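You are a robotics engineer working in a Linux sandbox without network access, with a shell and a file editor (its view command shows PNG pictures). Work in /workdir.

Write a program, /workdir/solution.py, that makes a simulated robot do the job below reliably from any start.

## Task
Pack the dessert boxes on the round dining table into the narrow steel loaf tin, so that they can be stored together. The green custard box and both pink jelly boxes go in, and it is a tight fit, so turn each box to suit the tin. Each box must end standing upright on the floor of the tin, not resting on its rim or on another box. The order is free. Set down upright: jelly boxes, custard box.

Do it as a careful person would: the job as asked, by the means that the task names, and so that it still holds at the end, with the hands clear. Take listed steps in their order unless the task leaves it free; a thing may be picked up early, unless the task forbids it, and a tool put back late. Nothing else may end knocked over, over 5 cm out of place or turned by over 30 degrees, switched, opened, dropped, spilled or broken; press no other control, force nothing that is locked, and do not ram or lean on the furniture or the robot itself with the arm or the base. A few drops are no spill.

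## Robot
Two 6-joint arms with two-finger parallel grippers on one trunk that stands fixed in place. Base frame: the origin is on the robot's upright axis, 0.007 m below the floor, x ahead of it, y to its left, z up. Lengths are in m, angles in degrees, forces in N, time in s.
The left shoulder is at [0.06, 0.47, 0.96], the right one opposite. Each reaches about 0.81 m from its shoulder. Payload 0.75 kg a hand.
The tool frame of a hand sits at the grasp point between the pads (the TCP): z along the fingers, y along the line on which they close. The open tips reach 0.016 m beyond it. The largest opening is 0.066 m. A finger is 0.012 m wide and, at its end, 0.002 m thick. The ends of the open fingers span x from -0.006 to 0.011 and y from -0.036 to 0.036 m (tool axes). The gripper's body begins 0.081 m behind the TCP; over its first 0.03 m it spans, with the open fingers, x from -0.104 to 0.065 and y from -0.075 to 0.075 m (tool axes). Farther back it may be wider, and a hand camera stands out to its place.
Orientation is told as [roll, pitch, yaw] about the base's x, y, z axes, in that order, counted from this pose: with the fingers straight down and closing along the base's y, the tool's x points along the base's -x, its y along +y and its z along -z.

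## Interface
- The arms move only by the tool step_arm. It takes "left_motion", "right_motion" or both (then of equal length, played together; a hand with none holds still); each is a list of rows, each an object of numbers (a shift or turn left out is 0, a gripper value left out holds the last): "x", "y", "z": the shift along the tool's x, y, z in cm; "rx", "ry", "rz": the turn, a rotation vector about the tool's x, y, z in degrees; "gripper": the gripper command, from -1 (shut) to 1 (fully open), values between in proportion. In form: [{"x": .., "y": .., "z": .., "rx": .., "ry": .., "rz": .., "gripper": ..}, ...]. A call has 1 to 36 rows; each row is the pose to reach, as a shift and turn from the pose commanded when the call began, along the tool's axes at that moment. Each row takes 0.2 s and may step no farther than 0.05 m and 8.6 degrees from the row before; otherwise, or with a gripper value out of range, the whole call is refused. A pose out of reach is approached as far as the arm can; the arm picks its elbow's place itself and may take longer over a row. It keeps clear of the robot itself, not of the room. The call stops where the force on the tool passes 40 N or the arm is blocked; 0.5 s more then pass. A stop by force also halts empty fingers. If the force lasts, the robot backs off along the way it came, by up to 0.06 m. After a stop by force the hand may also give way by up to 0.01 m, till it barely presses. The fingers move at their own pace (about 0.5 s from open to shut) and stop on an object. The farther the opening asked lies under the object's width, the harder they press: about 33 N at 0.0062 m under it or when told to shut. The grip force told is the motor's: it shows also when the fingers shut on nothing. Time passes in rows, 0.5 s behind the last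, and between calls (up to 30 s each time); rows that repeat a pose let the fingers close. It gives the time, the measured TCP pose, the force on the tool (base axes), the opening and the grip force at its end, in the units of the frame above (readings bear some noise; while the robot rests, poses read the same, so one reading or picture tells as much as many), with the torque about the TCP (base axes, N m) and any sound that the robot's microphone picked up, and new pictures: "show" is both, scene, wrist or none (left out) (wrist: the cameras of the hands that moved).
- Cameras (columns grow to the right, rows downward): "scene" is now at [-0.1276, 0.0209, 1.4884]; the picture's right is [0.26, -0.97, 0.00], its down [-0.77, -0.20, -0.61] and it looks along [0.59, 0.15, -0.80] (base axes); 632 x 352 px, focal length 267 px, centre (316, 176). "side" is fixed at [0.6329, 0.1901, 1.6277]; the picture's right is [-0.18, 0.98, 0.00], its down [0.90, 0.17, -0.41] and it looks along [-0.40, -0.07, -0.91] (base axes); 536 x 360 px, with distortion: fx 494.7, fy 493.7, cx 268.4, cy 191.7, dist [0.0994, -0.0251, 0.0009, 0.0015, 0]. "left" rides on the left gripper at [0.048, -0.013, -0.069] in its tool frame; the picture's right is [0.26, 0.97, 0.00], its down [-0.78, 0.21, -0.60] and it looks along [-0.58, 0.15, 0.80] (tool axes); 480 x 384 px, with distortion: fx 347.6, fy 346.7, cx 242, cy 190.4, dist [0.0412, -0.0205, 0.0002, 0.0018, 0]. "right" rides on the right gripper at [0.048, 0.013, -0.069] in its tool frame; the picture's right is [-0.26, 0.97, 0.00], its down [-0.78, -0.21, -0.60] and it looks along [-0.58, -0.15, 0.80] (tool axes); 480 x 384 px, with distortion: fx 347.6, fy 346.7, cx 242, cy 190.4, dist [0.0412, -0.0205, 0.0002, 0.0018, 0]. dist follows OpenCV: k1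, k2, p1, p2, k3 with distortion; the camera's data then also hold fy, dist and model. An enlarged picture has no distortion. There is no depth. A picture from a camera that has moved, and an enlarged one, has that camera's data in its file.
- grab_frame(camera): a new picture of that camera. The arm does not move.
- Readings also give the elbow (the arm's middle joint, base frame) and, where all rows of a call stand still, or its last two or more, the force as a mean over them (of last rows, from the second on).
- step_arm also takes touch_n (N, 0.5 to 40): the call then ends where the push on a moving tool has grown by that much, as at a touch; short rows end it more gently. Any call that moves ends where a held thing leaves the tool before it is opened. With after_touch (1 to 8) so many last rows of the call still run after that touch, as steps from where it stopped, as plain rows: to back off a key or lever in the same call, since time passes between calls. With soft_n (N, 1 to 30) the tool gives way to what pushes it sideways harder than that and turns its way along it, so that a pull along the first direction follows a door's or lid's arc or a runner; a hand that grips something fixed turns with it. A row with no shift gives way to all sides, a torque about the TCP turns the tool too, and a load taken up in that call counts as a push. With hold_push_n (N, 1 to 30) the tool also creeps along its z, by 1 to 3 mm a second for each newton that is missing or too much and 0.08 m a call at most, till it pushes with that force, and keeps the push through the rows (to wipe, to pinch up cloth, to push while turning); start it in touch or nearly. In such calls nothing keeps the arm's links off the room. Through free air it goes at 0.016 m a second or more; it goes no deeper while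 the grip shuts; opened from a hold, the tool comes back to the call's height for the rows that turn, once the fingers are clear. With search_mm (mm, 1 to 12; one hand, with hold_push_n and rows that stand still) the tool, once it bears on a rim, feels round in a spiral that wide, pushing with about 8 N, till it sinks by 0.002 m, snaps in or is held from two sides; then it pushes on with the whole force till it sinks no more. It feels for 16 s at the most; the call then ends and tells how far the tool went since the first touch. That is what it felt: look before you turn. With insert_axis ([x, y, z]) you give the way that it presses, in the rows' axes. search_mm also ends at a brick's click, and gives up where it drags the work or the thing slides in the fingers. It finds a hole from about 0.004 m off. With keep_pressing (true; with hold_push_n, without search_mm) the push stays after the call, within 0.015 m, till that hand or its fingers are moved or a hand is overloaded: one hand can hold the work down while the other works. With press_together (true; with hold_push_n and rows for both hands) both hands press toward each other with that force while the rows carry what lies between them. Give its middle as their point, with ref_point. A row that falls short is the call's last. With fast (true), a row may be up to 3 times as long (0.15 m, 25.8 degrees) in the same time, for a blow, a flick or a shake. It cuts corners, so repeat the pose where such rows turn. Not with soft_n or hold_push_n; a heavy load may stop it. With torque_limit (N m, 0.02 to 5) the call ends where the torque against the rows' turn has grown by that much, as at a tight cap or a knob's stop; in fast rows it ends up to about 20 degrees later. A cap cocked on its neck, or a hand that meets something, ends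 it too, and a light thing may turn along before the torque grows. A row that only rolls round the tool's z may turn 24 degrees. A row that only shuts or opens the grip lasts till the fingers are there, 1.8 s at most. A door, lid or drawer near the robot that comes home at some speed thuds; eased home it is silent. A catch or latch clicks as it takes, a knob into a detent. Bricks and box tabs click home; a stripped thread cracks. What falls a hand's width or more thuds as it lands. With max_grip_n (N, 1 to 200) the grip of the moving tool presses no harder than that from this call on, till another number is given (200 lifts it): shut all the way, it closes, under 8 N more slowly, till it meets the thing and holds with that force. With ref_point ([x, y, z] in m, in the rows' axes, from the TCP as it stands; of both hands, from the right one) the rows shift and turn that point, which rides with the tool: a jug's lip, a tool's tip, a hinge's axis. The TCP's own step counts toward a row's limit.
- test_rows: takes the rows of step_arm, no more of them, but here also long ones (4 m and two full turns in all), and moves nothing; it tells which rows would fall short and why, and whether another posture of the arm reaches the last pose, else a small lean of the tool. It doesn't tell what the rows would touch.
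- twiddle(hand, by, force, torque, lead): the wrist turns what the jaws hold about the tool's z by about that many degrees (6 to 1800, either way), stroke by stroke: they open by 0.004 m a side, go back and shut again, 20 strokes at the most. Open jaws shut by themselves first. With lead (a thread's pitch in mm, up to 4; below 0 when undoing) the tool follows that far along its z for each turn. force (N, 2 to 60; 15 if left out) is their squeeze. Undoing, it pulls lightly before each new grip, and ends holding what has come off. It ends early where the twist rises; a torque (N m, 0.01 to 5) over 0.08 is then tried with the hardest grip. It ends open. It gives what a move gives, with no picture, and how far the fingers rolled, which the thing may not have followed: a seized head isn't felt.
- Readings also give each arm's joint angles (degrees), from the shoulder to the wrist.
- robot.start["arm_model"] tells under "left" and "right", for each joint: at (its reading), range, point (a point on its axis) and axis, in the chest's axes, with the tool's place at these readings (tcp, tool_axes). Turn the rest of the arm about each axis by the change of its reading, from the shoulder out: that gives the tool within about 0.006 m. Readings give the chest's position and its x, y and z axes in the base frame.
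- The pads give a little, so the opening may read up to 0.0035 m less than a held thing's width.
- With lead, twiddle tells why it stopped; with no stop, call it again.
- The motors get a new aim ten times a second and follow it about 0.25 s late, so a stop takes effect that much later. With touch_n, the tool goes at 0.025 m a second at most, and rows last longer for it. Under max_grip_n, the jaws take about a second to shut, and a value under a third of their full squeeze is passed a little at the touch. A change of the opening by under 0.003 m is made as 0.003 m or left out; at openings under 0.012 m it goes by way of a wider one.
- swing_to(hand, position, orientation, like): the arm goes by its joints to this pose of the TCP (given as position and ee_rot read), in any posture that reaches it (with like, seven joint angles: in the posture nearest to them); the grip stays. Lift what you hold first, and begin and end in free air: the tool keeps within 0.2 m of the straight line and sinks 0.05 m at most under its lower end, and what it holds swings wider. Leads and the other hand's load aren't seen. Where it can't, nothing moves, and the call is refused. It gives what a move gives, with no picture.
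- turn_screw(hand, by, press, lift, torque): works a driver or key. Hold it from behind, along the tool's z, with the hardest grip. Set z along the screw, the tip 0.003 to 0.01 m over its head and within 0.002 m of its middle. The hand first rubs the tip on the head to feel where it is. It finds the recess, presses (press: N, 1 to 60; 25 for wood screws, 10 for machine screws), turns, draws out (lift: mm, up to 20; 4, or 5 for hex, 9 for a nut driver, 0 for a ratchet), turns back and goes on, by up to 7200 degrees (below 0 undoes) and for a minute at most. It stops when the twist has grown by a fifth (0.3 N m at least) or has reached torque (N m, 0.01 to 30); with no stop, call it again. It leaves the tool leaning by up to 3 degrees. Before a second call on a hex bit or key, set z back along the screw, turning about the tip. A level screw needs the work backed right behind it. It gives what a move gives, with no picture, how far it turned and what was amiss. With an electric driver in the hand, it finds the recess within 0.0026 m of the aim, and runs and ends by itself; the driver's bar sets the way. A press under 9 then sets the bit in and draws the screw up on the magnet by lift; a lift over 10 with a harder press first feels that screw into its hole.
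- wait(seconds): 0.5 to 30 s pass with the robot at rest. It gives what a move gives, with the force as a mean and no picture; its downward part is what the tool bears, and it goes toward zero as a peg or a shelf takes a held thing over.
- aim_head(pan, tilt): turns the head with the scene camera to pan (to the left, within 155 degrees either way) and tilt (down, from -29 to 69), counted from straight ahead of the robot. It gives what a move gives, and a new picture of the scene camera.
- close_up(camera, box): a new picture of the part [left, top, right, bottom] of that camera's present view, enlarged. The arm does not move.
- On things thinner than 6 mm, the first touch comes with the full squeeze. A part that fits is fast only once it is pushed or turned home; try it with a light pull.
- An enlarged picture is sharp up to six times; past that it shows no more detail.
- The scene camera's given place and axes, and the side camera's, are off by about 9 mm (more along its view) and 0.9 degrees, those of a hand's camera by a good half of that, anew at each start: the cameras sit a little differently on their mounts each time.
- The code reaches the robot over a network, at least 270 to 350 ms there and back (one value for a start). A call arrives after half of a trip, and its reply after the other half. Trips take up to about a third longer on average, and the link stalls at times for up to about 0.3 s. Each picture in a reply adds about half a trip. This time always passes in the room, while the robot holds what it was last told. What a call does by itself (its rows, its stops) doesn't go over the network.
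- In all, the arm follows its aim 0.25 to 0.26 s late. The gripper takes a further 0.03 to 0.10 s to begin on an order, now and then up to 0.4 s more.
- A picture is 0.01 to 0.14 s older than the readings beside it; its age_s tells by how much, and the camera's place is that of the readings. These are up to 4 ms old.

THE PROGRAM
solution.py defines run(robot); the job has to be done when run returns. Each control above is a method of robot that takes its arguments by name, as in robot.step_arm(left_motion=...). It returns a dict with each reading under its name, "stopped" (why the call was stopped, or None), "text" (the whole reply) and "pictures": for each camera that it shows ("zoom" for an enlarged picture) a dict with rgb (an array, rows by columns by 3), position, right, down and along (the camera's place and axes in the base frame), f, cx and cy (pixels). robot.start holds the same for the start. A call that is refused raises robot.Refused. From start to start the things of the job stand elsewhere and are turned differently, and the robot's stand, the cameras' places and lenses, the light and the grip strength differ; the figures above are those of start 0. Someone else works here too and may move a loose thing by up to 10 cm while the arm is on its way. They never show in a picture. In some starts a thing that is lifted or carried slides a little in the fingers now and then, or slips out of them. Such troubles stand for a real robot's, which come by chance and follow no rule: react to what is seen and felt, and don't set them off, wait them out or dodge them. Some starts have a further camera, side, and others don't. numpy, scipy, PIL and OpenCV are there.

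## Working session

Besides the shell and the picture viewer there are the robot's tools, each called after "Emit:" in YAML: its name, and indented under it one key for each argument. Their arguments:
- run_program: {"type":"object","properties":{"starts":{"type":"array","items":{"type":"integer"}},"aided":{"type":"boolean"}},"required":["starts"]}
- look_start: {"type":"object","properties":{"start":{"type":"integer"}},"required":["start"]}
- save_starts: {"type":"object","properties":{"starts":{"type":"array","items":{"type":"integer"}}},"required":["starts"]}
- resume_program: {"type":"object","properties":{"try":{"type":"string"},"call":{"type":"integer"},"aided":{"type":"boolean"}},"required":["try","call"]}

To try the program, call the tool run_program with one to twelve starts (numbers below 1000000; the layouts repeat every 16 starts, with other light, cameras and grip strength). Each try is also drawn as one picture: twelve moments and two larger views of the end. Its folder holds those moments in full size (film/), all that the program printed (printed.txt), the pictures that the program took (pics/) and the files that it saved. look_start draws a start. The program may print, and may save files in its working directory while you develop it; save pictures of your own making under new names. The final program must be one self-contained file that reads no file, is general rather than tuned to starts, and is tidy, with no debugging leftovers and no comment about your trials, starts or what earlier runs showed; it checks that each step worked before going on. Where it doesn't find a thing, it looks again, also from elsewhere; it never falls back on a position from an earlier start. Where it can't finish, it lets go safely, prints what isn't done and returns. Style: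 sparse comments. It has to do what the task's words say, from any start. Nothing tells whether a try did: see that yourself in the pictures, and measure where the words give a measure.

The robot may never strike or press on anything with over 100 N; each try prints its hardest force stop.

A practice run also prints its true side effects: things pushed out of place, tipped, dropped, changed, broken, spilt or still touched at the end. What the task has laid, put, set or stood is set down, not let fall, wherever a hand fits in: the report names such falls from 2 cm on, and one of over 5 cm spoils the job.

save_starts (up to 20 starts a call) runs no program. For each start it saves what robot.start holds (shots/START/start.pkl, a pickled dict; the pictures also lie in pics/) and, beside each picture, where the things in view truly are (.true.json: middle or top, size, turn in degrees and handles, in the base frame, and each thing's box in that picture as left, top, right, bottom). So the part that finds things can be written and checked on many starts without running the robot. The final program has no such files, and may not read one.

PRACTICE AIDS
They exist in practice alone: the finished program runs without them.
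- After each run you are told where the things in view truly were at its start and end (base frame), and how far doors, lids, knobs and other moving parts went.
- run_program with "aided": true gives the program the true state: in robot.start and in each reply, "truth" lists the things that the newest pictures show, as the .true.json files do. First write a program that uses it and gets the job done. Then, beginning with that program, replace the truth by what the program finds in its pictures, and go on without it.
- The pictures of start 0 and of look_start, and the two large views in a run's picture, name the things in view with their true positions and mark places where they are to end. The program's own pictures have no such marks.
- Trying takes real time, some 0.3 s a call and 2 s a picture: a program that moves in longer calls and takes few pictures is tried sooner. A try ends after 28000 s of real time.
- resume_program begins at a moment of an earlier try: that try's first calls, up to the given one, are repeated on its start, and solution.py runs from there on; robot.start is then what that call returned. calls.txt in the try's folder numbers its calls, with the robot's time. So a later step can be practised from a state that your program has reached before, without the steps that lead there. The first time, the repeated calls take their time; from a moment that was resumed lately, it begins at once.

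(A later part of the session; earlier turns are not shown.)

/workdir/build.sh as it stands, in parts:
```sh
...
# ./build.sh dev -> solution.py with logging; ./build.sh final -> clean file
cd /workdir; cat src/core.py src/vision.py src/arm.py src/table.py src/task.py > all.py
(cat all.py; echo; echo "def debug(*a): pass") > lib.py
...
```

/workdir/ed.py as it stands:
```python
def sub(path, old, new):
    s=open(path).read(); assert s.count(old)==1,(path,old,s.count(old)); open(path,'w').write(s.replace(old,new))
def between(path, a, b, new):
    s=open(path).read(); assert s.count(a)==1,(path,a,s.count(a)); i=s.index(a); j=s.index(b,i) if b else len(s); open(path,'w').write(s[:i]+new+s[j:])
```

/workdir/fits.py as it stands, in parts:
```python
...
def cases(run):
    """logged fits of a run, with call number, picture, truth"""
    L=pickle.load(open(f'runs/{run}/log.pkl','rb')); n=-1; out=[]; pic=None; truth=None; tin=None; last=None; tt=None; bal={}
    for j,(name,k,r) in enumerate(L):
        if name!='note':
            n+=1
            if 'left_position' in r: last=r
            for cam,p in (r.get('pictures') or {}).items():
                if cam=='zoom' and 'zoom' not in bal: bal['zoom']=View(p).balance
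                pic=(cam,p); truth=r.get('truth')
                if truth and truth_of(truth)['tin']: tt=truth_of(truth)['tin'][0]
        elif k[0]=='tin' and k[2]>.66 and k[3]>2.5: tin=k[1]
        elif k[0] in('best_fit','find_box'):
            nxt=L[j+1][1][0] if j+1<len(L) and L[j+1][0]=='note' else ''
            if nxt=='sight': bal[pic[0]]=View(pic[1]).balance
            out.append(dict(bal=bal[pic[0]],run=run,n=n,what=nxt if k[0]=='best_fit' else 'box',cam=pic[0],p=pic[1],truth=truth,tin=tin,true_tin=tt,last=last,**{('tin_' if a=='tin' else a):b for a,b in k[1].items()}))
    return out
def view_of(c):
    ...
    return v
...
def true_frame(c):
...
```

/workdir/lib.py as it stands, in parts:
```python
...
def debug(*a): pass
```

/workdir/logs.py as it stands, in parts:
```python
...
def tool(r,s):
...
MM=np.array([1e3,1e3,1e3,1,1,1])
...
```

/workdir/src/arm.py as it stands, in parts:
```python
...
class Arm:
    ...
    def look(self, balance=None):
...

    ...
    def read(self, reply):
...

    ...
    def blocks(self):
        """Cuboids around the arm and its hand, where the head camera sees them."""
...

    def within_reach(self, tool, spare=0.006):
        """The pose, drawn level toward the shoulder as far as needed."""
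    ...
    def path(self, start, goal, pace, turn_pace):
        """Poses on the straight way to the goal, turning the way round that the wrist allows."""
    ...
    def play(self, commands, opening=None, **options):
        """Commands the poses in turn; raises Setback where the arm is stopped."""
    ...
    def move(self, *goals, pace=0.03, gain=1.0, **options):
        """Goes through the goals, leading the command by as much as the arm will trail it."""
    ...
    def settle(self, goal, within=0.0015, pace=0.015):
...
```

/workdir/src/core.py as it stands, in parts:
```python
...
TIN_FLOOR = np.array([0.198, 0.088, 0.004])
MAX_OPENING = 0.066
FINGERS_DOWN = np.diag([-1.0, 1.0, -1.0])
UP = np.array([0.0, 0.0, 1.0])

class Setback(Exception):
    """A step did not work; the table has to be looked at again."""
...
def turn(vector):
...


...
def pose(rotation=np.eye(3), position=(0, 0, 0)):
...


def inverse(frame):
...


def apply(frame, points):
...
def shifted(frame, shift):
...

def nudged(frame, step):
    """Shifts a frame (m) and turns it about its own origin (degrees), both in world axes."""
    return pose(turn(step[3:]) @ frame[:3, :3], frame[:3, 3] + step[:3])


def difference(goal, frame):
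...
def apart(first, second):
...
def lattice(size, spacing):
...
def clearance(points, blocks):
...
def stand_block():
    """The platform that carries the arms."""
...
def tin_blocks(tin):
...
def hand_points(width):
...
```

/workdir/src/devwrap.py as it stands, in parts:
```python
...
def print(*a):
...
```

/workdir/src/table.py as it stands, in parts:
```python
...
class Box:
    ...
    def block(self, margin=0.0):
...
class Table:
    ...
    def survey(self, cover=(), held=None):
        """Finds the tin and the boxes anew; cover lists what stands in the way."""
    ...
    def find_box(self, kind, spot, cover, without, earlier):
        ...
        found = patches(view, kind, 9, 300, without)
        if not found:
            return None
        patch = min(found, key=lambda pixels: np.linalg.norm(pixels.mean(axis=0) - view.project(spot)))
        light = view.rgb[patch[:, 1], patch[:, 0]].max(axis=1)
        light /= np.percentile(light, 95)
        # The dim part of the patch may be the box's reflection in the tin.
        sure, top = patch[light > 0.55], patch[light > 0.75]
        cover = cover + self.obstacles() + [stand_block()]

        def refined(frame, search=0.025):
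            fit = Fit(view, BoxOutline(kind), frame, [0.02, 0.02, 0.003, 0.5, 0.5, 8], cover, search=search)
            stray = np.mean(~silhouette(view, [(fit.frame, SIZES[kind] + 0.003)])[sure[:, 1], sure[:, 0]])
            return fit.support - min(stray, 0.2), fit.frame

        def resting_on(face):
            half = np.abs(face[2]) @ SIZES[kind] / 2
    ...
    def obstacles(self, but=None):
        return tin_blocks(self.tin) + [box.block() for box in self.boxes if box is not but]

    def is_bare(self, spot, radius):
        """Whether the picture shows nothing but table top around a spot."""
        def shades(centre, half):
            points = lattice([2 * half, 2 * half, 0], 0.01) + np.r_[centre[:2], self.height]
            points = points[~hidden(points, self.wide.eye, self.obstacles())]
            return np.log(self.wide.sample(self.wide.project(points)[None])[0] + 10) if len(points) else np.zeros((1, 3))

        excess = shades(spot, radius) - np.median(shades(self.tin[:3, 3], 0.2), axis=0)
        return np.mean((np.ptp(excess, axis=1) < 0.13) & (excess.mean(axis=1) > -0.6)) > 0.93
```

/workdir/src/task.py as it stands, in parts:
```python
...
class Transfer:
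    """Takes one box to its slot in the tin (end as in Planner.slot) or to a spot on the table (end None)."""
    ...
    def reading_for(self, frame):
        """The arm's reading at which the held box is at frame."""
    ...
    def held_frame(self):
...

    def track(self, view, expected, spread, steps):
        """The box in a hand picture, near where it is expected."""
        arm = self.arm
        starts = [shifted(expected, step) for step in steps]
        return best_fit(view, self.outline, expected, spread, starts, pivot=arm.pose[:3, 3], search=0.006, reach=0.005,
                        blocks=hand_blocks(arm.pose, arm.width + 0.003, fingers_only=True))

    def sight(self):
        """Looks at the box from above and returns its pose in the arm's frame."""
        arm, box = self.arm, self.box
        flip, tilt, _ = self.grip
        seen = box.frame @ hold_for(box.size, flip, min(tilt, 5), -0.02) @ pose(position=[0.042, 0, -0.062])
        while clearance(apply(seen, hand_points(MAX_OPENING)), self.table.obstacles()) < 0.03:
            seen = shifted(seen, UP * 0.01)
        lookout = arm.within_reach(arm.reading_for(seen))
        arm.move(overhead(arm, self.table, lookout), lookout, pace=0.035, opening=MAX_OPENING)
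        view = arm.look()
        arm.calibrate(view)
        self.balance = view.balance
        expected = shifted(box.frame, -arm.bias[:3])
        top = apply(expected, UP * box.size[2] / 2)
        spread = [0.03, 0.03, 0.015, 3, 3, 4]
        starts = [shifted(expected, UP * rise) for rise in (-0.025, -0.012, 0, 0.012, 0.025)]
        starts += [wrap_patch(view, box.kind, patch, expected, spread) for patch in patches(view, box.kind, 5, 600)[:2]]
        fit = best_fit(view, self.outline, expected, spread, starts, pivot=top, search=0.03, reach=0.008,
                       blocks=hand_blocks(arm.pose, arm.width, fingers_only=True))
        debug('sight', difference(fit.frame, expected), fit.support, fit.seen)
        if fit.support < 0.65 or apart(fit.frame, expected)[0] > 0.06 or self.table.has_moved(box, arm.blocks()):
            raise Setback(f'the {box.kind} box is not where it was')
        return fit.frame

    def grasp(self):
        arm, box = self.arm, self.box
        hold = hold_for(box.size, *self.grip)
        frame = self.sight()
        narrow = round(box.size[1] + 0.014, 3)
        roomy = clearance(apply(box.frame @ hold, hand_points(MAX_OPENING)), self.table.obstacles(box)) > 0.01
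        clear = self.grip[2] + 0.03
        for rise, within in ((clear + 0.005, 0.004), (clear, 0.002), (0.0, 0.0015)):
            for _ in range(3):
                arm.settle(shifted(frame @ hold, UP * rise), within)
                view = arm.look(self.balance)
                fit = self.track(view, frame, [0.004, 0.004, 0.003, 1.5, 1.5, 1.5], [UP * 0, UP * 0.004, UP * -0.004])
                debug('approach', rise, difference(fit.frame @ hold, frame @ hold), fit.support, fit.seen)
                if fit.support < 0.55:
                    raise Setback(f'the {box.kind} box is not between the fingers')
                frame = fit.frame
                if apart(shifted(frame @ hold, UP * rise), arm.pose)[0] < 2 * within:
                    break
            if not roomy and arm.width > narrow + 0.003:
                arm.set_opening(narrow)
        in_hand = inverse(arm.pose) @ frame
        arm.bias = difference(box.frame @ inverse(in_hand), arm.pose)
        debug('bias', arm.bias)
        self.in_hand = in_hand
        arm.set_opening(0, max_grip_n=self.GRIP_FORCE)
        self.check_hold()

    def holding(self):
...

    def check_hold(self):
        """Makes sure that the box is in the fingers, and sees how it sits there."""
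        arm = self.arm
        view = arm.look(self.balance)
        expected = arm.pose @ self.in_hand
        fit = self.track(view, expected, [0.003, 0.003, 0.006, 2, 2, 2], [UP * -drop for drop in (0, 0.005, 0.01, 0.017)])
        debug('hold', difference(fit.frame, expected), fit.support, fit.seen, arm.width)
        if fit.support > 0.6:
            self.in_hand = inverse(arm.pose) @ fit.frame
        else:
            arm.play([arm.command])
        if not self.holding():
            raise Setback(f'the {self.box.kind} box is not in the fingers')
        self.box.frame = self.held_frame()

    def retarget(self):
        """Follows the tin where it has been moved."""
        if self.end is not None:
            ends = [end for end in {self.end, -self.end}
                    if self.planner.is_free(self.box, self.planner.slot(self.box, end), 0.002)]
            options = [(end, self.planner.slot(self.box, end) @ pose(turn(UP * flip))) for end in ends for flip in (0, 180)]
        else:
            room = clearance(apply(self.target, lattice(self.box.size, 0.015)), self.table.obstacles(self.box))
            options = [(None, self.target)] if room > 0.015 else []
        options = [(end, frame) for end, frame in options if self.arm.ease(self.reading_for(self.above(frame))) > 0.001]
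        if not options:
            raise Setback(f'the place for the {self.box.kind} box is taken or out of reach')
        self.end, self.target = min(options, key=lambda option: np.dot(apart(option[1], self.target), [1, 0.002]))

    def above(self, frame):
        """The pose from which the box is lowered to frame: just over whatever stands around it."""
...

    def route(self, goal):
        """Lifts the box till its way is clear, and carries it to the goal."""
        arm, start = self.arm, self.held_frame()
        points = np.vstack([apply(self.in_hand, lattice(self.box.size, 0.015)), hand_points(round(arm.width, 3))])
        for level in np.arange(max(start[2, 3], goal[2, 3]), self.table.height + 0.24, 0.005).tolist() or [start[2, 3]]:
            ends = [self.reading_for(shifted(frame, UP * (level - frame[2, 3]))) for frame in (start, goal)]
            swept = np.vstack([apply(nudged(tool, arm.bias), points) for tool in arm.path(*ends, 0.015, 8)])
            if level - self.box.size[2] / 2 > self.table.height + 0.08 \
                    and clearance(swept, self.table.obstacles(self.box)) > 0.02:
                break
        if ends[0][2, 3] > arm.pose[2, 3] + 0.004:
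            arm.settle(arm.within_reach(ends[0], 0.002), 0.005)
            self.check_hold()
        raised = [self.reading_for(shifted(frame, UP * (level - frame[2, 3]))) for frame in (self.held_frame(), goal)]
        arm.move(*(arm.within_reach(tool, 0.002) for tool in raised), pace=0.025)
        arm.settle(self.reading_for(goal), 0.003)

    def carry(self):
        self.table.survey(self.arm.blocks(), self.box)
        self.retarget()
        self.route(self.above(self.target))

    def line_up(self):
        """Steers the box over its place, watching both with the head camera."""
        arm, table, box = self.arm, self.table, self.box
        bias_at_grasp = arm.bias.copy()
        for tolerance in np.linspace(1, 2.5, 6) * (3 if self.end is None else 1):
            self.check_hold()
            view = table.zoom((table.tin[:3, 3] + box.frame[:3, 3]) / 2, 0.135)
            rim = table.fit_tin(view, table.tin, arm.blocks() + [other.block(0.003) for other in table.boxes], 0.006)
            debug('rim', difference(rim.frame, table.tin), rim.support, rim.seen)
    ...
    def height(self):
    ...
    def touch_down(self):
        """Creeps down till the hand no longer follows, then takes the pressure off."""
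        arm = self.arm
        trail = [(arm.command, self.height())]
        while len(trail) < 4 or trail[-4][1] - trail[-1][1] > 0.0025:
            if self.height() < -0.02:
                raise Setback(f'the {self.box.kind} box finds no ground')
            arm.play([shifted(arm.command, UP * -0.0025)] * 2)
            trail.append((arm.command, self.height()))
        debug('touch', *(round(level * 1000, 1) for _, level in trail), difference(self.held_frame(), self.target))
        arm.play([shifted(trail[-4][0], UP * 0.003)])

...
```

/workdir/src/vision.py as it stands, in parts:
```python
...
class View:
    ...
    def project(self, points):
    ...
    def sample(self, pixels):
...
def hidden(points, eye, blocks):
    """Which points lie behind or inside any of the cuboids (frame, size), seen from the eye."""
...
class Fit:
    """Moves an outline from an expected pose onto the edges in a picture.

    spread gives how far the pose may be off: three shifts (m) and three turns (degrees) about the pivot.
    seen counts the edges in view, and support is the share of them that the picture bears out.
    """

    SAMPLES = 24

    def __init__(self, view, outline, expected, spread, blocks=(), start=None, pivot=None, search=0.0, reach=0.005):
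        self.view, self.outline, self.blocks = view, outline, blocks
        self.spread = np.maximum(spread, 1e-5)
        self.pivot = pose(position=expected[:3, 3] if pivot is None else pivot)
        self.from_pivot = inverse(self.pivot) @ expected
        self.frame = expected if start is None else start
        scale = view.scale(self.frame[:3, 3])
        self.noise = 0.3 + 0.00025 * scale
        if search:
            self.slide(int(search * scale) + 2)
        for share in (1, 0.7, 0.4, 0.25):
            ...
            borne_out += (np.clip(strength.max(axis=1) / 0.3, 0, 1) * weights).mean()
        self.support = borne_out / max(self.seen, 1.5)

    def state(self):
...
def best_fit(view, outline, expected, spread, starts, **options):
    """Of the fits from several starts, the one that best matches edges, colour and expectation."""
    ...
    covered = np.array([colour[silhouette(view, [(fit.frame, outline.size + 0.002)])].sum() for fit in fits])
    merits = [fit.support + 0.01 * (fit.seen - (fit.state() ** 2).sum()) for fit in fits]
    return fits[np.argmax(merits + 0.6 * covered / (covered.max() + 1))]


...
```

```bash
cd /workdir && python3 - <<'E'
from ed import *
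V='src/vision.py'; A='src/arm.py'; T='src/table.py'; K='src/task.py'
sub(K," + [stand_block()]","")
sub(T,"cover + self.obstacles() + [stand_block()]","cover + self.obstacles()")
sub(T,"return tin_blocks(self.tin) + [box.block() for box in self.boxes if box is not but]","return [stand_block()] + tin_blocks(self.tin) + [box.block() for box in self.boxes if box is not but]")
between(T,"    def is_bare(",None,'''    def is_bare(self, spot, radius):
        """Whether the picture shows nothing but table top around a spot."""
        def around(centre, half):
            return lattice([2 * half, 2 * half, 0], 0.01) + np.r_[centre[:2], self.height]

        def shades(points):
            colours = self.wide.sample(self.wide.project(points)[None])[0]
            return np.log(colours[~hidden(points, self.wide.eye, self.obstacles())] + 10)

        excess = shades(around(spot, radius)) - np.median(shades(around(self.tin[:3, 3], 0.2)), axis=0)
        if not len(excess) or hidden(around(spot, radius), self.wide.eye, [stand_block()]).any():
            return False
        return np.mean((np.ptp(excess, axis=1) < 0.13) & (excess.mean(axis=1) > -0.6)) > 0.93


''')
between(K,"    def check_hold(self):","    def retarget(self):",'''    def bite(self):
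        """How far below the top of the box the fingertips are."""
        return self.box.size[2] / 2 - apply(inverse(self.in_hand), UP * FINGERTIP)[2]

    def check_hold(self):
        """Makes sure that the box is in the fingers, and sees how it sits there."""
        arm = self.arm
        view = arm.look(self.balance)
        expected = arm.pose @ self.in_hand
        fit = self.track(view, expected, [0.003, 0.003, 0.006, 2, 2, 2], (0, 0.005, 0.01))
        if fit.support < 0.9:
            slid = self.track(view, expected, [0.008, 0.008, 0.03, 6, 6, 3], np.arange(-0.025, 0.05, 0.005), (-12, 0, 12))
            fit = slid if slid.support > fit.support + 0.07 else fit
        debug('hold', difference(fit.frame, expected), fit.support, fit.seen, arm.width)
        # A box that can't be made out is taken to hang as low as it can.
        found = fit.support > 0.65
        self.in_hand = inverse(arm.pose) @ (fit.frame if found else shifted(expected, UP * -self.bite()))
        self.box.frame = self.held_frame()
        if self.bite() < 0.01:
            arm.play([arm.command])
        if not (found and self.holding()):
            raise Setback(f'the {self.box.kind} box is not seen in the fingers')

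''')
between(K,"    def track(self","        return best_fit(view, self.outline, expected, spread, starts, pivot=arm.pose",'''    def track(self, view, expected, spread, drops, swings=(0,)):
        """The box in a hand picture; it may have dropped (m) or swung (degrees) from where it is expected."""
        arm = self.arm
        starts = [shifted(arm.pose @ pose(turn([0, swing, 0])) @ inverse(arm.pose) @ expected, UP * -drop)
                  for drop in drops for swing in swings]
''')
sub(K,"[UP * 0, UP * 0.004, UP * -0.004])","(-0.004, 0, 0.004))")
sub('src/core.py',"MAX_OPENING = 0.066\n","MAX_OPENING = 0.066\nFINGERTIP = 0.016\n")
between(K,"    def route(self, goal):","    def line_up(self):",'''    def lift(self):
        """Raises the box till its way to the target is clear; returns the level for its middle on that way."""
        arm, table, start, goal = self.arm, self.table, self.held_frame(), self.above(self.target)
        points = np.vstack([apply(self.in_hand, lattice(self.box.size, 0.015)), hand_points(round(arm.width, 3))])
        level = max(start[2, 3], goal[2, 3])
        if np.linalg.norm(difference(goal, start)[:2]) > 0.025:
            level = max(level, table.height + 0.08 + self.box.size[2] / 2)
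        while level < table.height + 0.24:
            way = arm.path(*(self.reading_for(at_level(frame, level)) for frame in (start, goal)), 0.015, 8)
            swept = np.vstack([apply(nudged(tool, arm.bias), points) for tool in way])
            if clearance(swept, table.obstacles(self.box)) > 0.017:
                break
            level += 0.005
        if level > start[2, 3] + 0.004:
            arm.settle(arm.within_reach(self.reading_for(at_level(start, level)), 0.002), 0.005)
            self.check_hold()
        return level

    def cross(self, level):
        arm, goal = self.arm, self.above(self.target)
        ends = [self.reading_for(at_level(frame, level)) for frame in (self.held_frame(), goal)]
        arm.move(*(arm.within_reach(tool, 0.002) for tool in ends), pace=0.025)
        arm.settle(self.reading_for(goal), 0.003)

    def carry(self):
        self.table.survey(self.arm.blocks(), self.box)
        self.retarget()
        bite = self.bite()
        level = self.lift()
        if self.bite() < bite / 2:
            raise Setback(f'the {self.box.kind} box has slid down in the fingers')
        self.cross(level)

''')
s=open(K).read().replace("self.route(self.above(self.target))","self.cross(self.lift())").replace("if self.height() < -0.02:","if self.height() < -0.045:"); open(K,'w').write(s)
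sub('src/core.py',"def nudged(","def at_level(frame, level):\n    return shifted(frame, UP * (level - frame[2, 3]))\n\n\ndef nudged(")
sub('fits.py',"nxt=L[j+1][1][0] if j+1<len(L) and L[j+1][0]=='note' else ''","nxt=L[j+1][1][0] if j+1<len(L) and L[j+1][0]=='note' else ''")
E
./build.sh dev; cat > b9.py <<'E'
from fits import *
lib.debug=lambda *a: print('  ',a[1]*MM,*np.round(a[2:],2))
for run,n in (('007_start36',30),('007_start44',54),('006_start37',84),('006_start38',81),('006_start38',82),('007_start45',171),('007_start46',151)):
    c=[c for c in cases(run) if c['n']==n]
    if not c: continue
    c=c[0]
    class A: pass
    a=A(); a.pose=a.seen_pose=tool(c['last'],c['cam']); a.width=c['last'][c['cam']+'_width']; a.look=lambda b: view_of(c); a.play=lambda *x:0; a.command=0
    P=A(); P.table=None; t=Transfer(P,Box(c['kind'],c['expected']),a,None,None,None); t.in_hand=inverse(a.pose)@c['expected']
    t.check_hold(); print(run,n,t.bite(),(t.box.frame-true_frame(c))[:3,3]*1000)
E
time python3 b9.py
```

```text
1297 solution.py
   [ -2.2   4.  -34.1   2.7   0.3   0. ] 0.99 3.5 0.03
007_start36 30 -0.0006669991297896111 [ 2.4  6.6 -2.1]
   [ -2.7   0.8 -26.5   0.1  -0.6  -0.1] 0.99 3.46 0.03
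007_start44 54 0.006721506304388378 [-1.9  6.2 -2.7]
   [ -4.1   0.5 -29.2   0.6  -0.4   0.4] 1.0 3.12 0.03
006_start37 84 0.0072260175618640565 [-1.5  0.1 -1.8]
   [  0.8  -0.6 -27.7   0.7  -1.    0.5] 1.0 4.0 0.03
006_start38 82 0.006471802519051585 [ 1.1 -2.6 -4. ]
   [-0.3 -0.4  2.7 -0.4 -0.1  0.2] 0.83 1.25 0.05
007_start45 171 0.03647428127179955 [-0.5  4.3 -1. ]
   [-0.  -0.8  0.1 -0.  -0.  -0.1] 1.0 1.67 0.05
007_start46 151 0.03235349815704483 [ -6.5 -13.1   5.8]
real	0m11.800s
user	0m11.827s
sys	0m0.227s
```

```bash
cd /workdir && python3 - <<'E'
from ed import *
V='src/vision.py'; A='src/arm.py'; T='src/table.py'; K='src/task.py'
sub(V,"        self.support = borne_out / max(self.seen, 1.5)\n","        self.support = (borne_out + 0.2) / (self.seen + 0.2)\n        self.merit = borne_out / max(self.seen, 1.5)\n")
sub(V,"is the share of them that the picture bears out.\n","is the share of them that the picture bears out.\n    merit is like support, but low where few edges are in view.\n")
sub(V,"merits = [fit.support +","merits = [fit.merit +")
sub(T,"return fit.support - min(stray","return fit.merit - min(stray")
sub(K,"slid if slid.support > fit.support + 0.07","slid if slid.merit > fit.support + 0.07")
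sub(K,"if fit.support < 0.65 or apart(fit.frame, expected)[0] > 0.06","if fit.merit < 0.65 or apart(fit.frame, expected)[0] > 0.06")
sub(K,"                if fit.support < 0.55:","                if fit.support < 0.65:")
sub(K,'''            if fit.support > 0.6:
                arm.bias = difference(fit.frame @ inverse(self.in_hand), arm.pose)
            elif fit.seen > 2:
                break
''','''            if fit.support > 0.65:
                arm.bias = difference(fit.frame @ inverse(self.in_hand), arm.pose)
            elif fit.seen > 2:
                break
''')
E
./build.sh dev
```

```text
1299 solution.py
```

Emit:
run_program:
  starts: [36,43,44,38,50,51,52,54,55,56,58,59]
  aided: true

```text
start 36: the program ran to its end; ended at 282 s after 211 calls; force stops 0; side effects: none; picture: runs/008_start36/film.png
truly, at the start (base frame, m): jelly powder box middle [0.351, 0.318, 0.795], turned 5.0 degrees; loaf tin top [0.32, 0.095, 0.754], turned 5.0 degrees; jelly powder box middle [0.388, -0.12, 0.795], turned 5.0 degrees; custard powder box middle [0.444, 0.165, 0.815], turned -85.0 degrees; loaf tin middle [0.32, 0.095, 0.785], turned 5.0 degrees; kitchen timer dial middle [0.635, -0.08, 0.798], turned to 0.0 degrees (shut 0.0, open 355.0); kitchen timer middle [0.635, -0.08, 0.768], turned -85.0 degrees; round dining table middle [0.619, 0.12, 0.373], turned -85.0 degrees
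truly, at the end (base frame, m): jelly powder box middle [0.312, 0.167, 0.799], turned 4.0 degrees; loaf tin top [0.32, 0.094, 0.754], turned 5.0 degrees; jelly powder box middle [0.326, 0.021, 0.799], turned 5.0 degrees; custard powder box middle [0.32, 0.092, 0.819], turned -84.0 degrees
truly, parts that move: kitchen timer dial turns from 0 (shut) to 355 (open) degrees: 0 at the start, 0 to 0 on the way, 0 at the end
!! 141 ['stopped in row 8 (left hand): the held thing left the tool; the commanded pose is now the measured one']
Looking again: stopped in row 8 (left hand): the held thing left the tool; the commanded pose is now the measured one
All three boxes stand in the tin.
cpu 24

start 43: the program ran to its end; ended at 235 s after 175 calls; force stops 0; side effects: none; picture: runs/008_start43/film.png
truly, at the start (base frame, m): jelly powder box middle [0.414, 0.326, 0.8], turned 4.0 degrees; loaf tin top [0.379, 0.103, 0.759], turned 4.0 degrees; jelly powder box middle [0.444, -0.113, 0.8], turned 4.0 degrees; custard powder box middle [0.505, 0.172, 0.82], turned -86.0 degrees; loaf tin middle [0.379, 0.103, 0.79], turned 4.0 degrees; kitchen timer dial middle [0.692, -0.077, 0.803], turned to 0.0 degrees (shut 0.0, open 355.0); kitchen timer middle [0.692, -0.077, 0.772], turned -86.0 degrees
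truly, at the end (base frame, m): jelly powder box middle [0.374, 0.174, 0.804], turned 3.0 degrees; loaf tin top [0.38, 0.103, 0.759], turned 4.0 degrees; jelly powder box middle [0.382, 0.032, 0.804], turned 4.0 degrees; custard powder box middle [0.379, 0.102, 0.824], turned -86.0 degrees
truly, parts that move: kitchen timer dial turns from 0 (shut) to 355 (open) degrees: 0 at the start, 0 to 0 on the way, 0 at the end
All three boxes stand in the tin.
cpu 25

start 44: the program ran to its end; ended at 233 s after 172 calls; force stops 0; side effects: none; picture: runs/008_start44/film.png
truly, at the start (base frame, m): jelly powder box middle [0.365, 0.293, 0.786], turned 5.0 degrees; loaf tin top [0.336, 0.07, 0.745], turned 5.0 degrees; jelly powder box middle [0.407, -0.145, 0.786], turned 5.0 degrees; custard powder box middle [0.46, 0.142, 0.806], turned -85.0 degrees; loaf tin middle [0.336, 0.07, 0.776], turned 5.0 degrees; round dining table middle [0.635, 0.098, 0.364], turned -85.0 degrees
truly, at the end (base frame, m): jelly powder box middle [0.327, 0.14, 0.79], turned 4.0 degrees; loaf tin top [0.337, 0.069, 0.745], turned 5.0 degrees; jelly powder box middle [0.343, -0.004, 0.79], turned 5.0 degrees; custard powder box middle [0.334, 0.069, 0.81], turned -84.0 degrees
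truly, parts that move: kitchen timer dial turns from 0 (shut) to 355 (open) degrees: 0 at the start, 0 to 0 on the way, 0 at the end
All three boxes stand in the tin.
cpu 19

start 38: the program ran to its end; ended at 296 s after 232 calls; force stops 0; side effects: none; picture: runs/008_start38/film.png
truly, at the start (base frame, m): jelly powder box middle [0.408, 0.224, 0.798], turned 4.0 degrees; loaf tin top [0.374, 0.001, 0.757], turned 4.0 degrees; jelly powder box middle [0.439, -0.215, 0.798], turned 4.0 degrees; custard powder box middle [0.499, 0.07, 0.818], turned -86.0 degrees; loaf tin middle [0.374, 0.001, 0.788], turned 4.0 degrees; kitchen timer dial middle [0.687, -0.178, 0.801], turned to 0.0 degrees (shut 0.0, open 355.0)
truly, at the end (base frame, m): jelly powder box middle [0.366, 0.071, 0.802], turned 3.0 degrees; loaf tin top [0.374, 0.0, 0.757], turned 4.0 degrees; jelly powder box middle [0.375, -0.072, 0.802], turned 4.0 degrees; custard powder box middle [0.374, -0.004, 0.822], turned -86.0 degrees
truly, parts that move: kitchen timer dial turns from 0 (shut) to 355 (open) degrees: 0 at the start, 0 to 0 on the way, 0 at the end
!! 27 ['stopped in row 7 (right hand): the held thing left the tool; the commanded pose is now the measured one']
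Looking again: stopped in row 7 (right hand): the held thing left the tool; the commanded pose is now the measured one
!! 52 ['stopped in row 6 (right hand): the held thing left the tool; the commanded pose is now the measured one']
Looking again: stopped in row 6 (right hand): the held thing left the tool; the commanded pose is now the measured one
All three boxes stand in the tin.
cpu 27

start 50: the program ran to its end; ended at 312 s after 232 calls; force stops 0; side effects: none; picture: runs/008_start50/film.png
truly, at the start (base frame, m): jelly powder box middle [0.43, 0.245, 0.799], turned -3.0 degrees; loaf tin top [0.367, 0.028, 0.758], turned -3.0 degrees; jelly powder box middle [0.404, -0.194, 0.799], turned -3.0 degrees; custard powder box middle [0.5, 0.081, 0.819], turned -93.0 degrees; loaf tin middle [0.367, 0.028, 0.789], turned -3.0 degrees; kitchen timer dial middle [0.655, -0.189, 0.802], turned to 0.0 degrees (shut 0.0, open 355.0); kitchen timer middle [0.655, -0.189, 0.772], turned -93.0 degrees
truly, at the end (base frame, m): jelly powder box middle [0.368, 0.101, 0.803], turned -4.0 degrees; loaf tin top [0.367, 0.028, 0.758], turned -3.0 degrees; jelly powder box middle [0.362, -0.041, 0.803], turned -4.0 degrees; custard powder box middle [0.366, 0.03, 0.823], turned -94.0 degrees
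truly, parts that move: kitchen timer dial turns from 0 (shut) to 355 (open) degrees: 0 at the start, 0 to 0 on the way, 0 at the end
!! 85 ['stopped in row 7 (right hand): the held thing left the tool; the commanded pose is now the measured one']
Looking again: stopped in row 7 (right hand): the held thing left the tool; the commanded pose is now the measured one
!! 166 ['stopped in row 6 (left hand): the held thing left the tool; the commanded pose is now the measured one']
Looking again: stopped in row 6 (left hand): the held thing left the tool; the commanded pose is now the measured one
All three boxes stand in the tin.
cpu 24

start 51: the program ran to its end; ended at 334 s after 263 calls; force stops 0; side effects: none; picture: runs/008_start51/film.png
truly, at the start (base frame, m): jelly powder box middle [0.425, 0.253, 0.793], turned 0.0 degrees; loaf tin top [0.375, 0.033, 0.752], turned 0.0 degrees; jelly powder box middle [0.424, -0.187, 0.793], turned 0.0 degrees; custard powder box middle [0.505, 0.092, 0.813], turned -90.0 degrees; loaf tin middle [0.375, 0.033, 0.783], turned 0.0 degrees
truly, at the end (base frame, m): jelly powder box middle [0.373, 0.104, 0.797], turned 0.0 degrees; loaf tin top [0.375, 0.033, 0.752], turned 0.0 degrees; jelly powder box middle [0.376, -0.037, 0.797], turned 0.0 degrees; custard powder box middle [0.375, 0.032, 0.817], turned -90.0 degrees
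truly, parts that move: kitchen timer dial turns from 0 (shut) to 355 (open) degrees: 0 at the start, 0 to 0 on the way, 0 at the end
Looking again: the custard box has slid down in the fingers
!! 197 ['stopped in row 7 (left hand): the held thing left the tool; the commanded pose is now the measured one']
Looking again: stopped in row 7 (left hand): the held thing left the tool; the commanded pose is now the measured one
All three boxes stand in the tin.
cpu 26

start 52: the program ran to its end; ended at 245 s after 185 calls; force stops 0; side effects: none; picture: runs/008_start52/film.png
truly, at the start (base frame, m): jelly powder box middle [0.351, 0.318, 0.79], turned 5.0 degrees; loaf tin top [0.32, 0.095, 0.749], turned 5.0 degrees; jelly powder box middle [0.388, -0.12, 0.79], turned 5.0 degrees; custard powder box middle [0.444, 0.165, 0.81], turned -85.0 degrees; loaf tin middle [0.32, 0.095, 0.78], turned 5.0 degrees; kitchen timer dial middle [0.635, -0.079, 0.793], turned to 0.0 degrees (shut 0.0, open 355.0); kitchen timer middle [0.635, -0.079, 0.763], turned -85.0 degrees; round dining table middle [0.619, 0.12, 0.368], turned -85.0 degrees
truly, at the end (base frame, m): jelly powder box middle [0.313, 0.167, 0.794], turned 4.0 degrees; loaf tin top [0.32, 0.094, 0.749], turned 5.0 degrees; jelly powder box middle [0.326, 0.024, 0.794], turned 6.0 degrees; custard powder box middle [0.32, 0.094, 0.814], turned -84.0 degrees
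truly, parts that move: kitchen timer dial turns from 0 (shut) to 355 (open) degrees: 0 at the start, 0 to 0 on the way, 0 at the end
All three boxes stand in the tin.
cpu 28

start 54: the program ran to its end; ended at 236 s after 186 calls; force stops 0; side effects: none; picture: runs/008_start54/film.png
truly, at the start (base frame, m): jelly powder box middle [0.458, 0.227, 0.803], turned 4.0 degrees; loaf tin top [0.424, 0.004, 0.762], turned 4.0 degrees; jelly powder box middle [0.489, -0.212, 0.803], turned 4.0 degrees; custard powder box middle [0.549, 0.073, 0.823], turned -86.0 degrees; loaf tin middle [0.424, 0.004, 0.793], turned 4.0 degrees
truly, at the end (base frame, m): jelly powder box middle [0.416, 0.076, 0.807], turned 4.0 degrees; loaf tin top [0.424, 0.004, 0.762], turned 4.0 degrees; jelly powder box middle [0.426, -0.065, 0.807], turned 4.0 degrees; custard powder box middle [0.424, 0.005, 0.827], turned -85.0 degrees
truly, parts that move: kitchen timer dial turns from 0 (shut) to 355 (open) degrees: 0 at the start, 0 to 0 on the way, 0 at the end
All three boxes stand in the tin.
cpu 18

start 55: the program ran to its end; ended at 230 s after 179 calls; force stops 0; side effects: none; picture: runs/008_start55/film.png
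truly, at the start (base frame, m): jelly powder box middle [0.375, 0.33, 0.787], turned 2.0 degrees; loaf tin top [0.333, 0.108, 0.746], turned 2.0 degrees; jelly powder box middle [0.391, -0.11, 0.787], turned 2.0 degrees; custard powder box middle [0.461, 0.173, 0.807], turned -88.0 degrees; loaf tin middle [0.333, 0.108, 0.777], turned 2.0 degrees; round dining table middle [0.633, 0.119, 0.365], turned -88.0 degrees; kitchen timer dial middle [0.64, -0.081, 0.79], turned to 0.0 degrees (shut 0.0, open 355.0)
truly, at the end (base frame, m): jelly powder box middle [0.33, 0.181, 0.791], turned 2.0 degrees; loaf tin top [0.333, 0.108, 0.746], turned 2.0 degrees; jelly powder box middle [0.333, 0.035, 0.791], turned 2.0 degrees; custard powder box middle [0.332, 0.109, 0.811], turned -88.0 degrees
truly, parts that move: kitchen timer dial turns from 0 (shut) to 355 (open) degrees: 0 at the start, 0 to 0 on the way, 0 at the end
All three boxes stand in the tin.
cpu 19

start 56: the program ran to its end; ended at 331 s after 241 calls; force stops 0; side effects: none; picture: runs/008_start56/film.png
truly, at the start (base frame, m): jelly powder box middle [0.473, 0.319, 0.794], turned 4.0 degrees; loaf tin top [0.439, 0.096, 0.753], turned 4.0 degrees; jelly powder box middle [0.505, -0.119, 0.794], turned 4.0 degrees; custard powder box middle [0.564, 0.166, 0.814], turned -86.0 degrees; loaf tin middle [0.439, 0.096, 0.784], turned 4.0 degrees
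truly, at the end (base frame, m): jelly powder box middle [0.432, 0.167, 0.798], turned 4.0 degrees; loaf tin top [0.439, 0.096, 0.753], turned 4.0 degrees; jelly powder box middle [0.442, 0.022, 0.798], turned 5.0 degrees; custard powder box middle [0.437, 0.09, 0.818], turned -86.0 degrees
truly, parts that move: kitchen timer dial turns from 0 (shut) to 355 (open) degrees: 0 at the start, 0 to 0 on the way, 0 at the end
All three boxes stand in the tin.
cpu 33

start 58: the program ran to its end; ended at 334 s after 266 calls; force stops 1, the hardest at 40 N; side effects: none; picture: runs/008_start58/film.png
truly, at the start (base frame, m): jelly powder box middle [0.381, 0.262, 0.801], turned 0.0 degrees; loaf tin top [0.331, 0.042, 0.76], turned 0.0 degrees; jelly powder box middle [0.381, -0.178, 0.801], turned 0.0 degrees; custard powder box middle [0.461, 0.102, 0.821], turned -90.0 degrees; loaf tin middle [0.331, 0.042, 0.791], turned 0.0 degrees; kitchen timer dial middle [0.631, -0.158, 0.803], turned to 0.0 degrees (shut 0.0, open 355.0); kitchen timer middle [0.631, -0.158, 0.773], turned -90.0 degrees; round dining table middle [0.631, 0.042, 0.378], turned -90.0 degrees
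truly, at the end (base frame, m): jelly powder box middle [0.332, 0.114, 0.805], turned -1.0 degrees; loaf tin top [0.331, 0.042, 0.76], turned 0.0 degrees; jelly powder box middle [0.333, -0.03, 0.805], turned 0.0 degrees; custard powder box middle [0.333, 0.041, 0.825], turned -89.0 degrees
truly, parts that move: kitchen timer dial turns from 0 (shut) to 355 (open) degrees: 0 at the start, 0 to 0 on the way, 0 at the end
!! 29 ['stopped in row 6 (left hand): the held thing left the tool; the commanded pose is now the measured one']
Looking again: stopped in row 6 (left hand): the held thing left the tool; the commanded pose is now the measured one
!! 174 ['stopped in row 2 (left hand): the force on the tool passed its limit at 40 N (the readings are from after the stop); the commanded pose is now the measured one']
Looking again: stopped in row 2 (left hand): the force on the tool passed its limit at 40 N (the readings are from after the stop); the commanded pose is now the measured one
All three boxes stand in the tin.
cpu 27

start 59: the program ran to its end; ended at 397 s after 315 calls; force stops 0; side effects: none; picture: runs/008_start59/film.png
truly, at the start (base frame, m): jelly powder box middle [0.414, 0.326, 0.785], turned 4.0 degrees; loaf tin top [0.379, 0.103, 0.744], turned 4.0 degrees; jelly powder box middle [0.444, -0.113, 0.785], turned 4.0 degrees; custard powder box middle [0.505, 0.172, 0.805], turned -86.0 degrees; loaf tin middle [0.379, 0.103, 0.775], turned 4.0 degrees; kitchen timer dial middle [0.692, -0.077, 0.788], turned to 0.0 degrees (shut 0.0, open 355.0); kitchen timer middle [0.692, -0.077, 0.758], turned -86.0 degrees
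truly, at the end (base frame, m): jelly powder box middle [0.375, 0.171, 0.789], turned 4.0 degrees; loaf tin top [0.379, 0.103, 0.744], turned 4.0 degrees; jelly powder box middle [0.384, 0.029, 0.789], turned 5.0 degrees; custard powder box middle [0.378, 0.098, 0.809], turned -86.0 degrees
truly, parts that move: kitchen timer dial turns from 0 (shut) to 355 (open) degrees: 0 at the start, 0 to 0 on the way, 0 at the end
Looking again: the jelly box has slid down in the fingers
!! 200 ['stopped in row 6 (left hand): the held thing left the tool; the commanded pose is now the measured one']
Looking again: stopped in row 6 (left hand): the held thing left the tool; the commanded pose is now the measured one
Looking again: the custard box has slid down in the fingers
All three boxes stand in the tin.
cpu 43
```

```bash
cd /workdir && ls && python3 tr.py 008_start58 168 178; tail -n 60 runs/008_start58/dbg.txt
```

```text
__pycache__
all.py
b1.py
b2.py
b3.py
b4.py
b5.py
b6.py
b7.py
b8.py
b9.py
build.sh
c1.py
ed.py
fits.py
fric.py
lib.py
logs.py
mont.py
pic.py
pics
runs
s1.py
shots
solution.py
src
src_v1
start0
summ.py
t1.py
t2.py
t3.py
t4.py
tr.py
168 grab_frame {'j': [[331, 114, 805], [333, -30, 805]], 'c': [[461, 102, 821]], 't': [[331, 42, 791]]}
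169 close_up {'j': [[331, 114, 805], [333, -30, 805]], 'c': [[461, 102, 821]], 't': [[331, 42, 791]]}
170 close_up {'j': [[331, 114, 805], [333, -30, 805]], 'c': [[461, 102, 821]], 't': [[331, 42, 791]]}
171 close_up {'j': [[331, 114, 805], [333, -30, 805]], 'c': [[461, 102, 821]], 't': [[331, 42, 791]]}
172 close_up {'j': [[331, 114, 805], [333, -30, 805]], 'c': [[461, 102, 821]], 't': [[331, 42, 791]]}
173 t217.5 l 9 [460.8  98.  972.6] [  1.8   1.3 -93.8] w47.0 13.5 [-25.2  22.8 -11.4] 
174 t218.9 l 2 [460.3  98.9 971.4] [  1.9   1.4 -94.2] w47.0 13.8 [-22.4  21.9  -9.5] stopped in row 2 
175 t220.0 l 1 [460.2  98.9 971.4] [  1.8   1.4 -94.2] w47.0 13.7 [-22.7  22.3 -10.6] 
176 t221.4 l 3 [461.6  98.8 957.2] [  2.9   1.8 -94.2] w47.0 13.7 [ 28.5 -25.7   2. ] 
177 t223.5 l 6 [457.4  99.6 893.3] [  3.9   1.2 -93.7] w47.0 13.6 [ 11.6 -10.6   1.2] 
178 t224.7 l 2 [459.3  99.2 897.2] [  3.9   0.8 -93.7] w47.0 13.9 [-17.   14.6  -6.9] 
 #162 approach 0.048 [0.2 0.2 -0.3|0.3 -0.1 0.0] 1 2.79
 #164 approach 0 [-3.8 0.1 0.2|-0.7 1.3 -0.4] 0.986 2.46
 #166 approach 0 [0.0 0.1 0.1|0.0 0.5 0.1] 1 2.46
 #166 bias [-5.6 13.3 12.9|-0.5 2.0 4.6]
 #168 hold [-0.8 -0.4 -0.4|-0.1 1.1 0.0] 0.987 2.5 0.047
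 #170 tin <325 51 803 y90.5> 0.977 8
 #171 box jelly <323 122 819 y-0.4> 0.984 0.145
 #172 box jelly <326 -21 818 y179.6> 0.994 0.252
!! 174 ['stopped in row 2 (left hand): the force on the tool passed its limit at 40 N (the readings are from after the stop); the commanded pose is now the measured one']
 #179 hold [0.0 -0.6 -0.1|-0.2 -0.1 -0.0] 0.984 2.5 0.047
 #180 lower 0.0212 [2.9 -3.0 9.6|-0.9 -1.0 -0.1] 3.8
 #181 lower 0.0212 [-0.1 -0.1 -0.2|0.1 0.2 -0.1] 1.9
 #182 lower 0.012 [0.1 0.8 0.4|0.1 -0.1 -0.2] 3.8
 #183 hold [0.0 -0.0 -0.0|-0.0 -0.0 0.0] 0.983 2.5 0.047
 #191 touch 11.9 10.1 8.2 4.9 2.6 0.1 0.1 -1 -1.2 [4.0 -0.3 -1.2|-0.1 -0.7 -0.2]
 #194 up [-0.7 -1.0 -49.2|0.1 0.4 0.1]
Looking again: stopped in row 2 (left hand): the force on the tool passed its limit at 40 N (the readings are from after the stop); the commanded pose is now the measured one
 #199 tin <325 51 803 y90.5> 0.976 8
 #200 box custard <456 114 834 y90.4> 1 0.122
 #201 box jelly <324 122 819 y-0.5> 0.987 0.4
 #202 box jelly <326 -21 819 y179.7> 0.998 0.184
 #202 PLAN custard 1.39 left 180 5 0.018 0 <325 51 837 y90.5>
 #204 sight [6.5 1.6 -1.1|0.4 -3.7 -4.2] 0.989 5.23
 #205 moved [-0.4 -0.2 0.6|0.0 0.1 -0.2] 1 5.83
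 #207 approach 0.053 [0.3 -1.0 -0.1|0.3 -0.3 -0.1] 1 2.75
 #209 approach 0.048 [-0.2 -0.3 0.4|0.2 -0.1 -0.0] 1 2.75
 #214 approach 0 [-3.7 0.1 0.3|-0.9 0.6 -0.4] 0.999 3.21
 #219 approach 0 [0.1 -1.0 -0.1|0.2 -0.2 -0.1] 0.996 3.67
 #222 approach 0 [-0.0 0.0 0.0|0.0 -0.1 0.1] 0.998 3.25
 #222 bias [-5.4 14.1 13.5|-0.2 3.7 4.7]
 #224 hold [-0.2 -1.1 -0.4|-0.8 0.3 0.1] 0.993 3.29 0.047
 #226 tin <325 51 803 y90.5> 0.979 8
 #227 box jelly <324 122 819 y-0.5> 0.983 0.298
 #228 box jelly <326 -21 818 y179.7> 0.993 0.24
 #231 hold [0.2 -0.1 0.1|-0.1 -0.2 -0.0] 0.985 3.29 0.047
 #234 hold [0.1 -0.1 -0.1|-0.1 -0.1 -0.3] 0.99 3.29 0.047
 #235 rim [-0.5 0.2 0.0|0.0 0.0 -0.1] 0.997 6
 #235 held [0.0 1.1 -0.1|2.1 -0.1 -0.3] 0.991 4.29 off [0.2 1.1 2.4|2.1 -0.4 -0.5]
 #237 hold [-0.1 0.1 0.1|0.1 0.1 0.2] 0.989 3.29 0.047
 #238 rim [-0.4 0.2 0.0|0.0 0.0 -0.1] 0.993 6
 #238 held [0.5 1.0 -0.2|2.1 -0.2 -0.2] 0.995 4.29 off [0.6 0.3 -0.9|0.2 0.1 0.5]
 #239 lower 0.0959 [-0.9 1.4 -0.2|0.1 0.2 -0.3] 1.2
 #240 lower 0.0847 [0.4 1.1 1.0|-0.2 -0.3 0.1] 3.3
 #241 lower 0.0735 [1.1 -0.7 5.6|-0.5 -0.5 0.2] 2.1
 #242 lower 0.0624 [0.8 -0.3 1.9|-0.3 -0.3 -0.2] 4.7
 #243 lower 0.0512 [-0.1 0.2 -0.4|0.1 0.1 -0.1] 4.8
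 #244 lower 0.04 [0.2 -0.5 0.6|0.1 0.1 -0.1] 3.5
 #245 hold [0.0 -0.0 -0.0|-0.0 -0.0 -0.1] 1 3.29 0.047
 #246 lower 0.0309 [-0.7 0.8 -2.2|-0.1 -0.0 0.3] 3.3
 #247 lower 0.0215 [-0.9 0.9 -0.1|0.3 0.2 0.1] 1.6
 #248 lower 0.012 [1.6 -2.5 1.3|-0.2 -0.2 0.0] 3.1
 #249 hold [0.3 0.4 -5.0|0.7 0.0 0.3] 1 3.29 0.047
 #255 touch 7.9 6.3 4.8 0.4 -0.5 -0.5 -0.6 [2.1 -3.0 -0.6|0.3 -0.2 0.2]
 #258 up [-0.5 0.6 -45.6|0.3 0.4 -0.0]
 #263 tin <325 51 803 y90.6> 0.923 8
 #264 box custard <325 49 839 y90.9> 0.988 0.309
 #265 box jelly <324 123 817 y-0.2> 0.975 0.127
 #266 box jelly <327 -21 818 y-180.0> 0.992 0.228
All three boxes stand in the tin.
cpu 27
```

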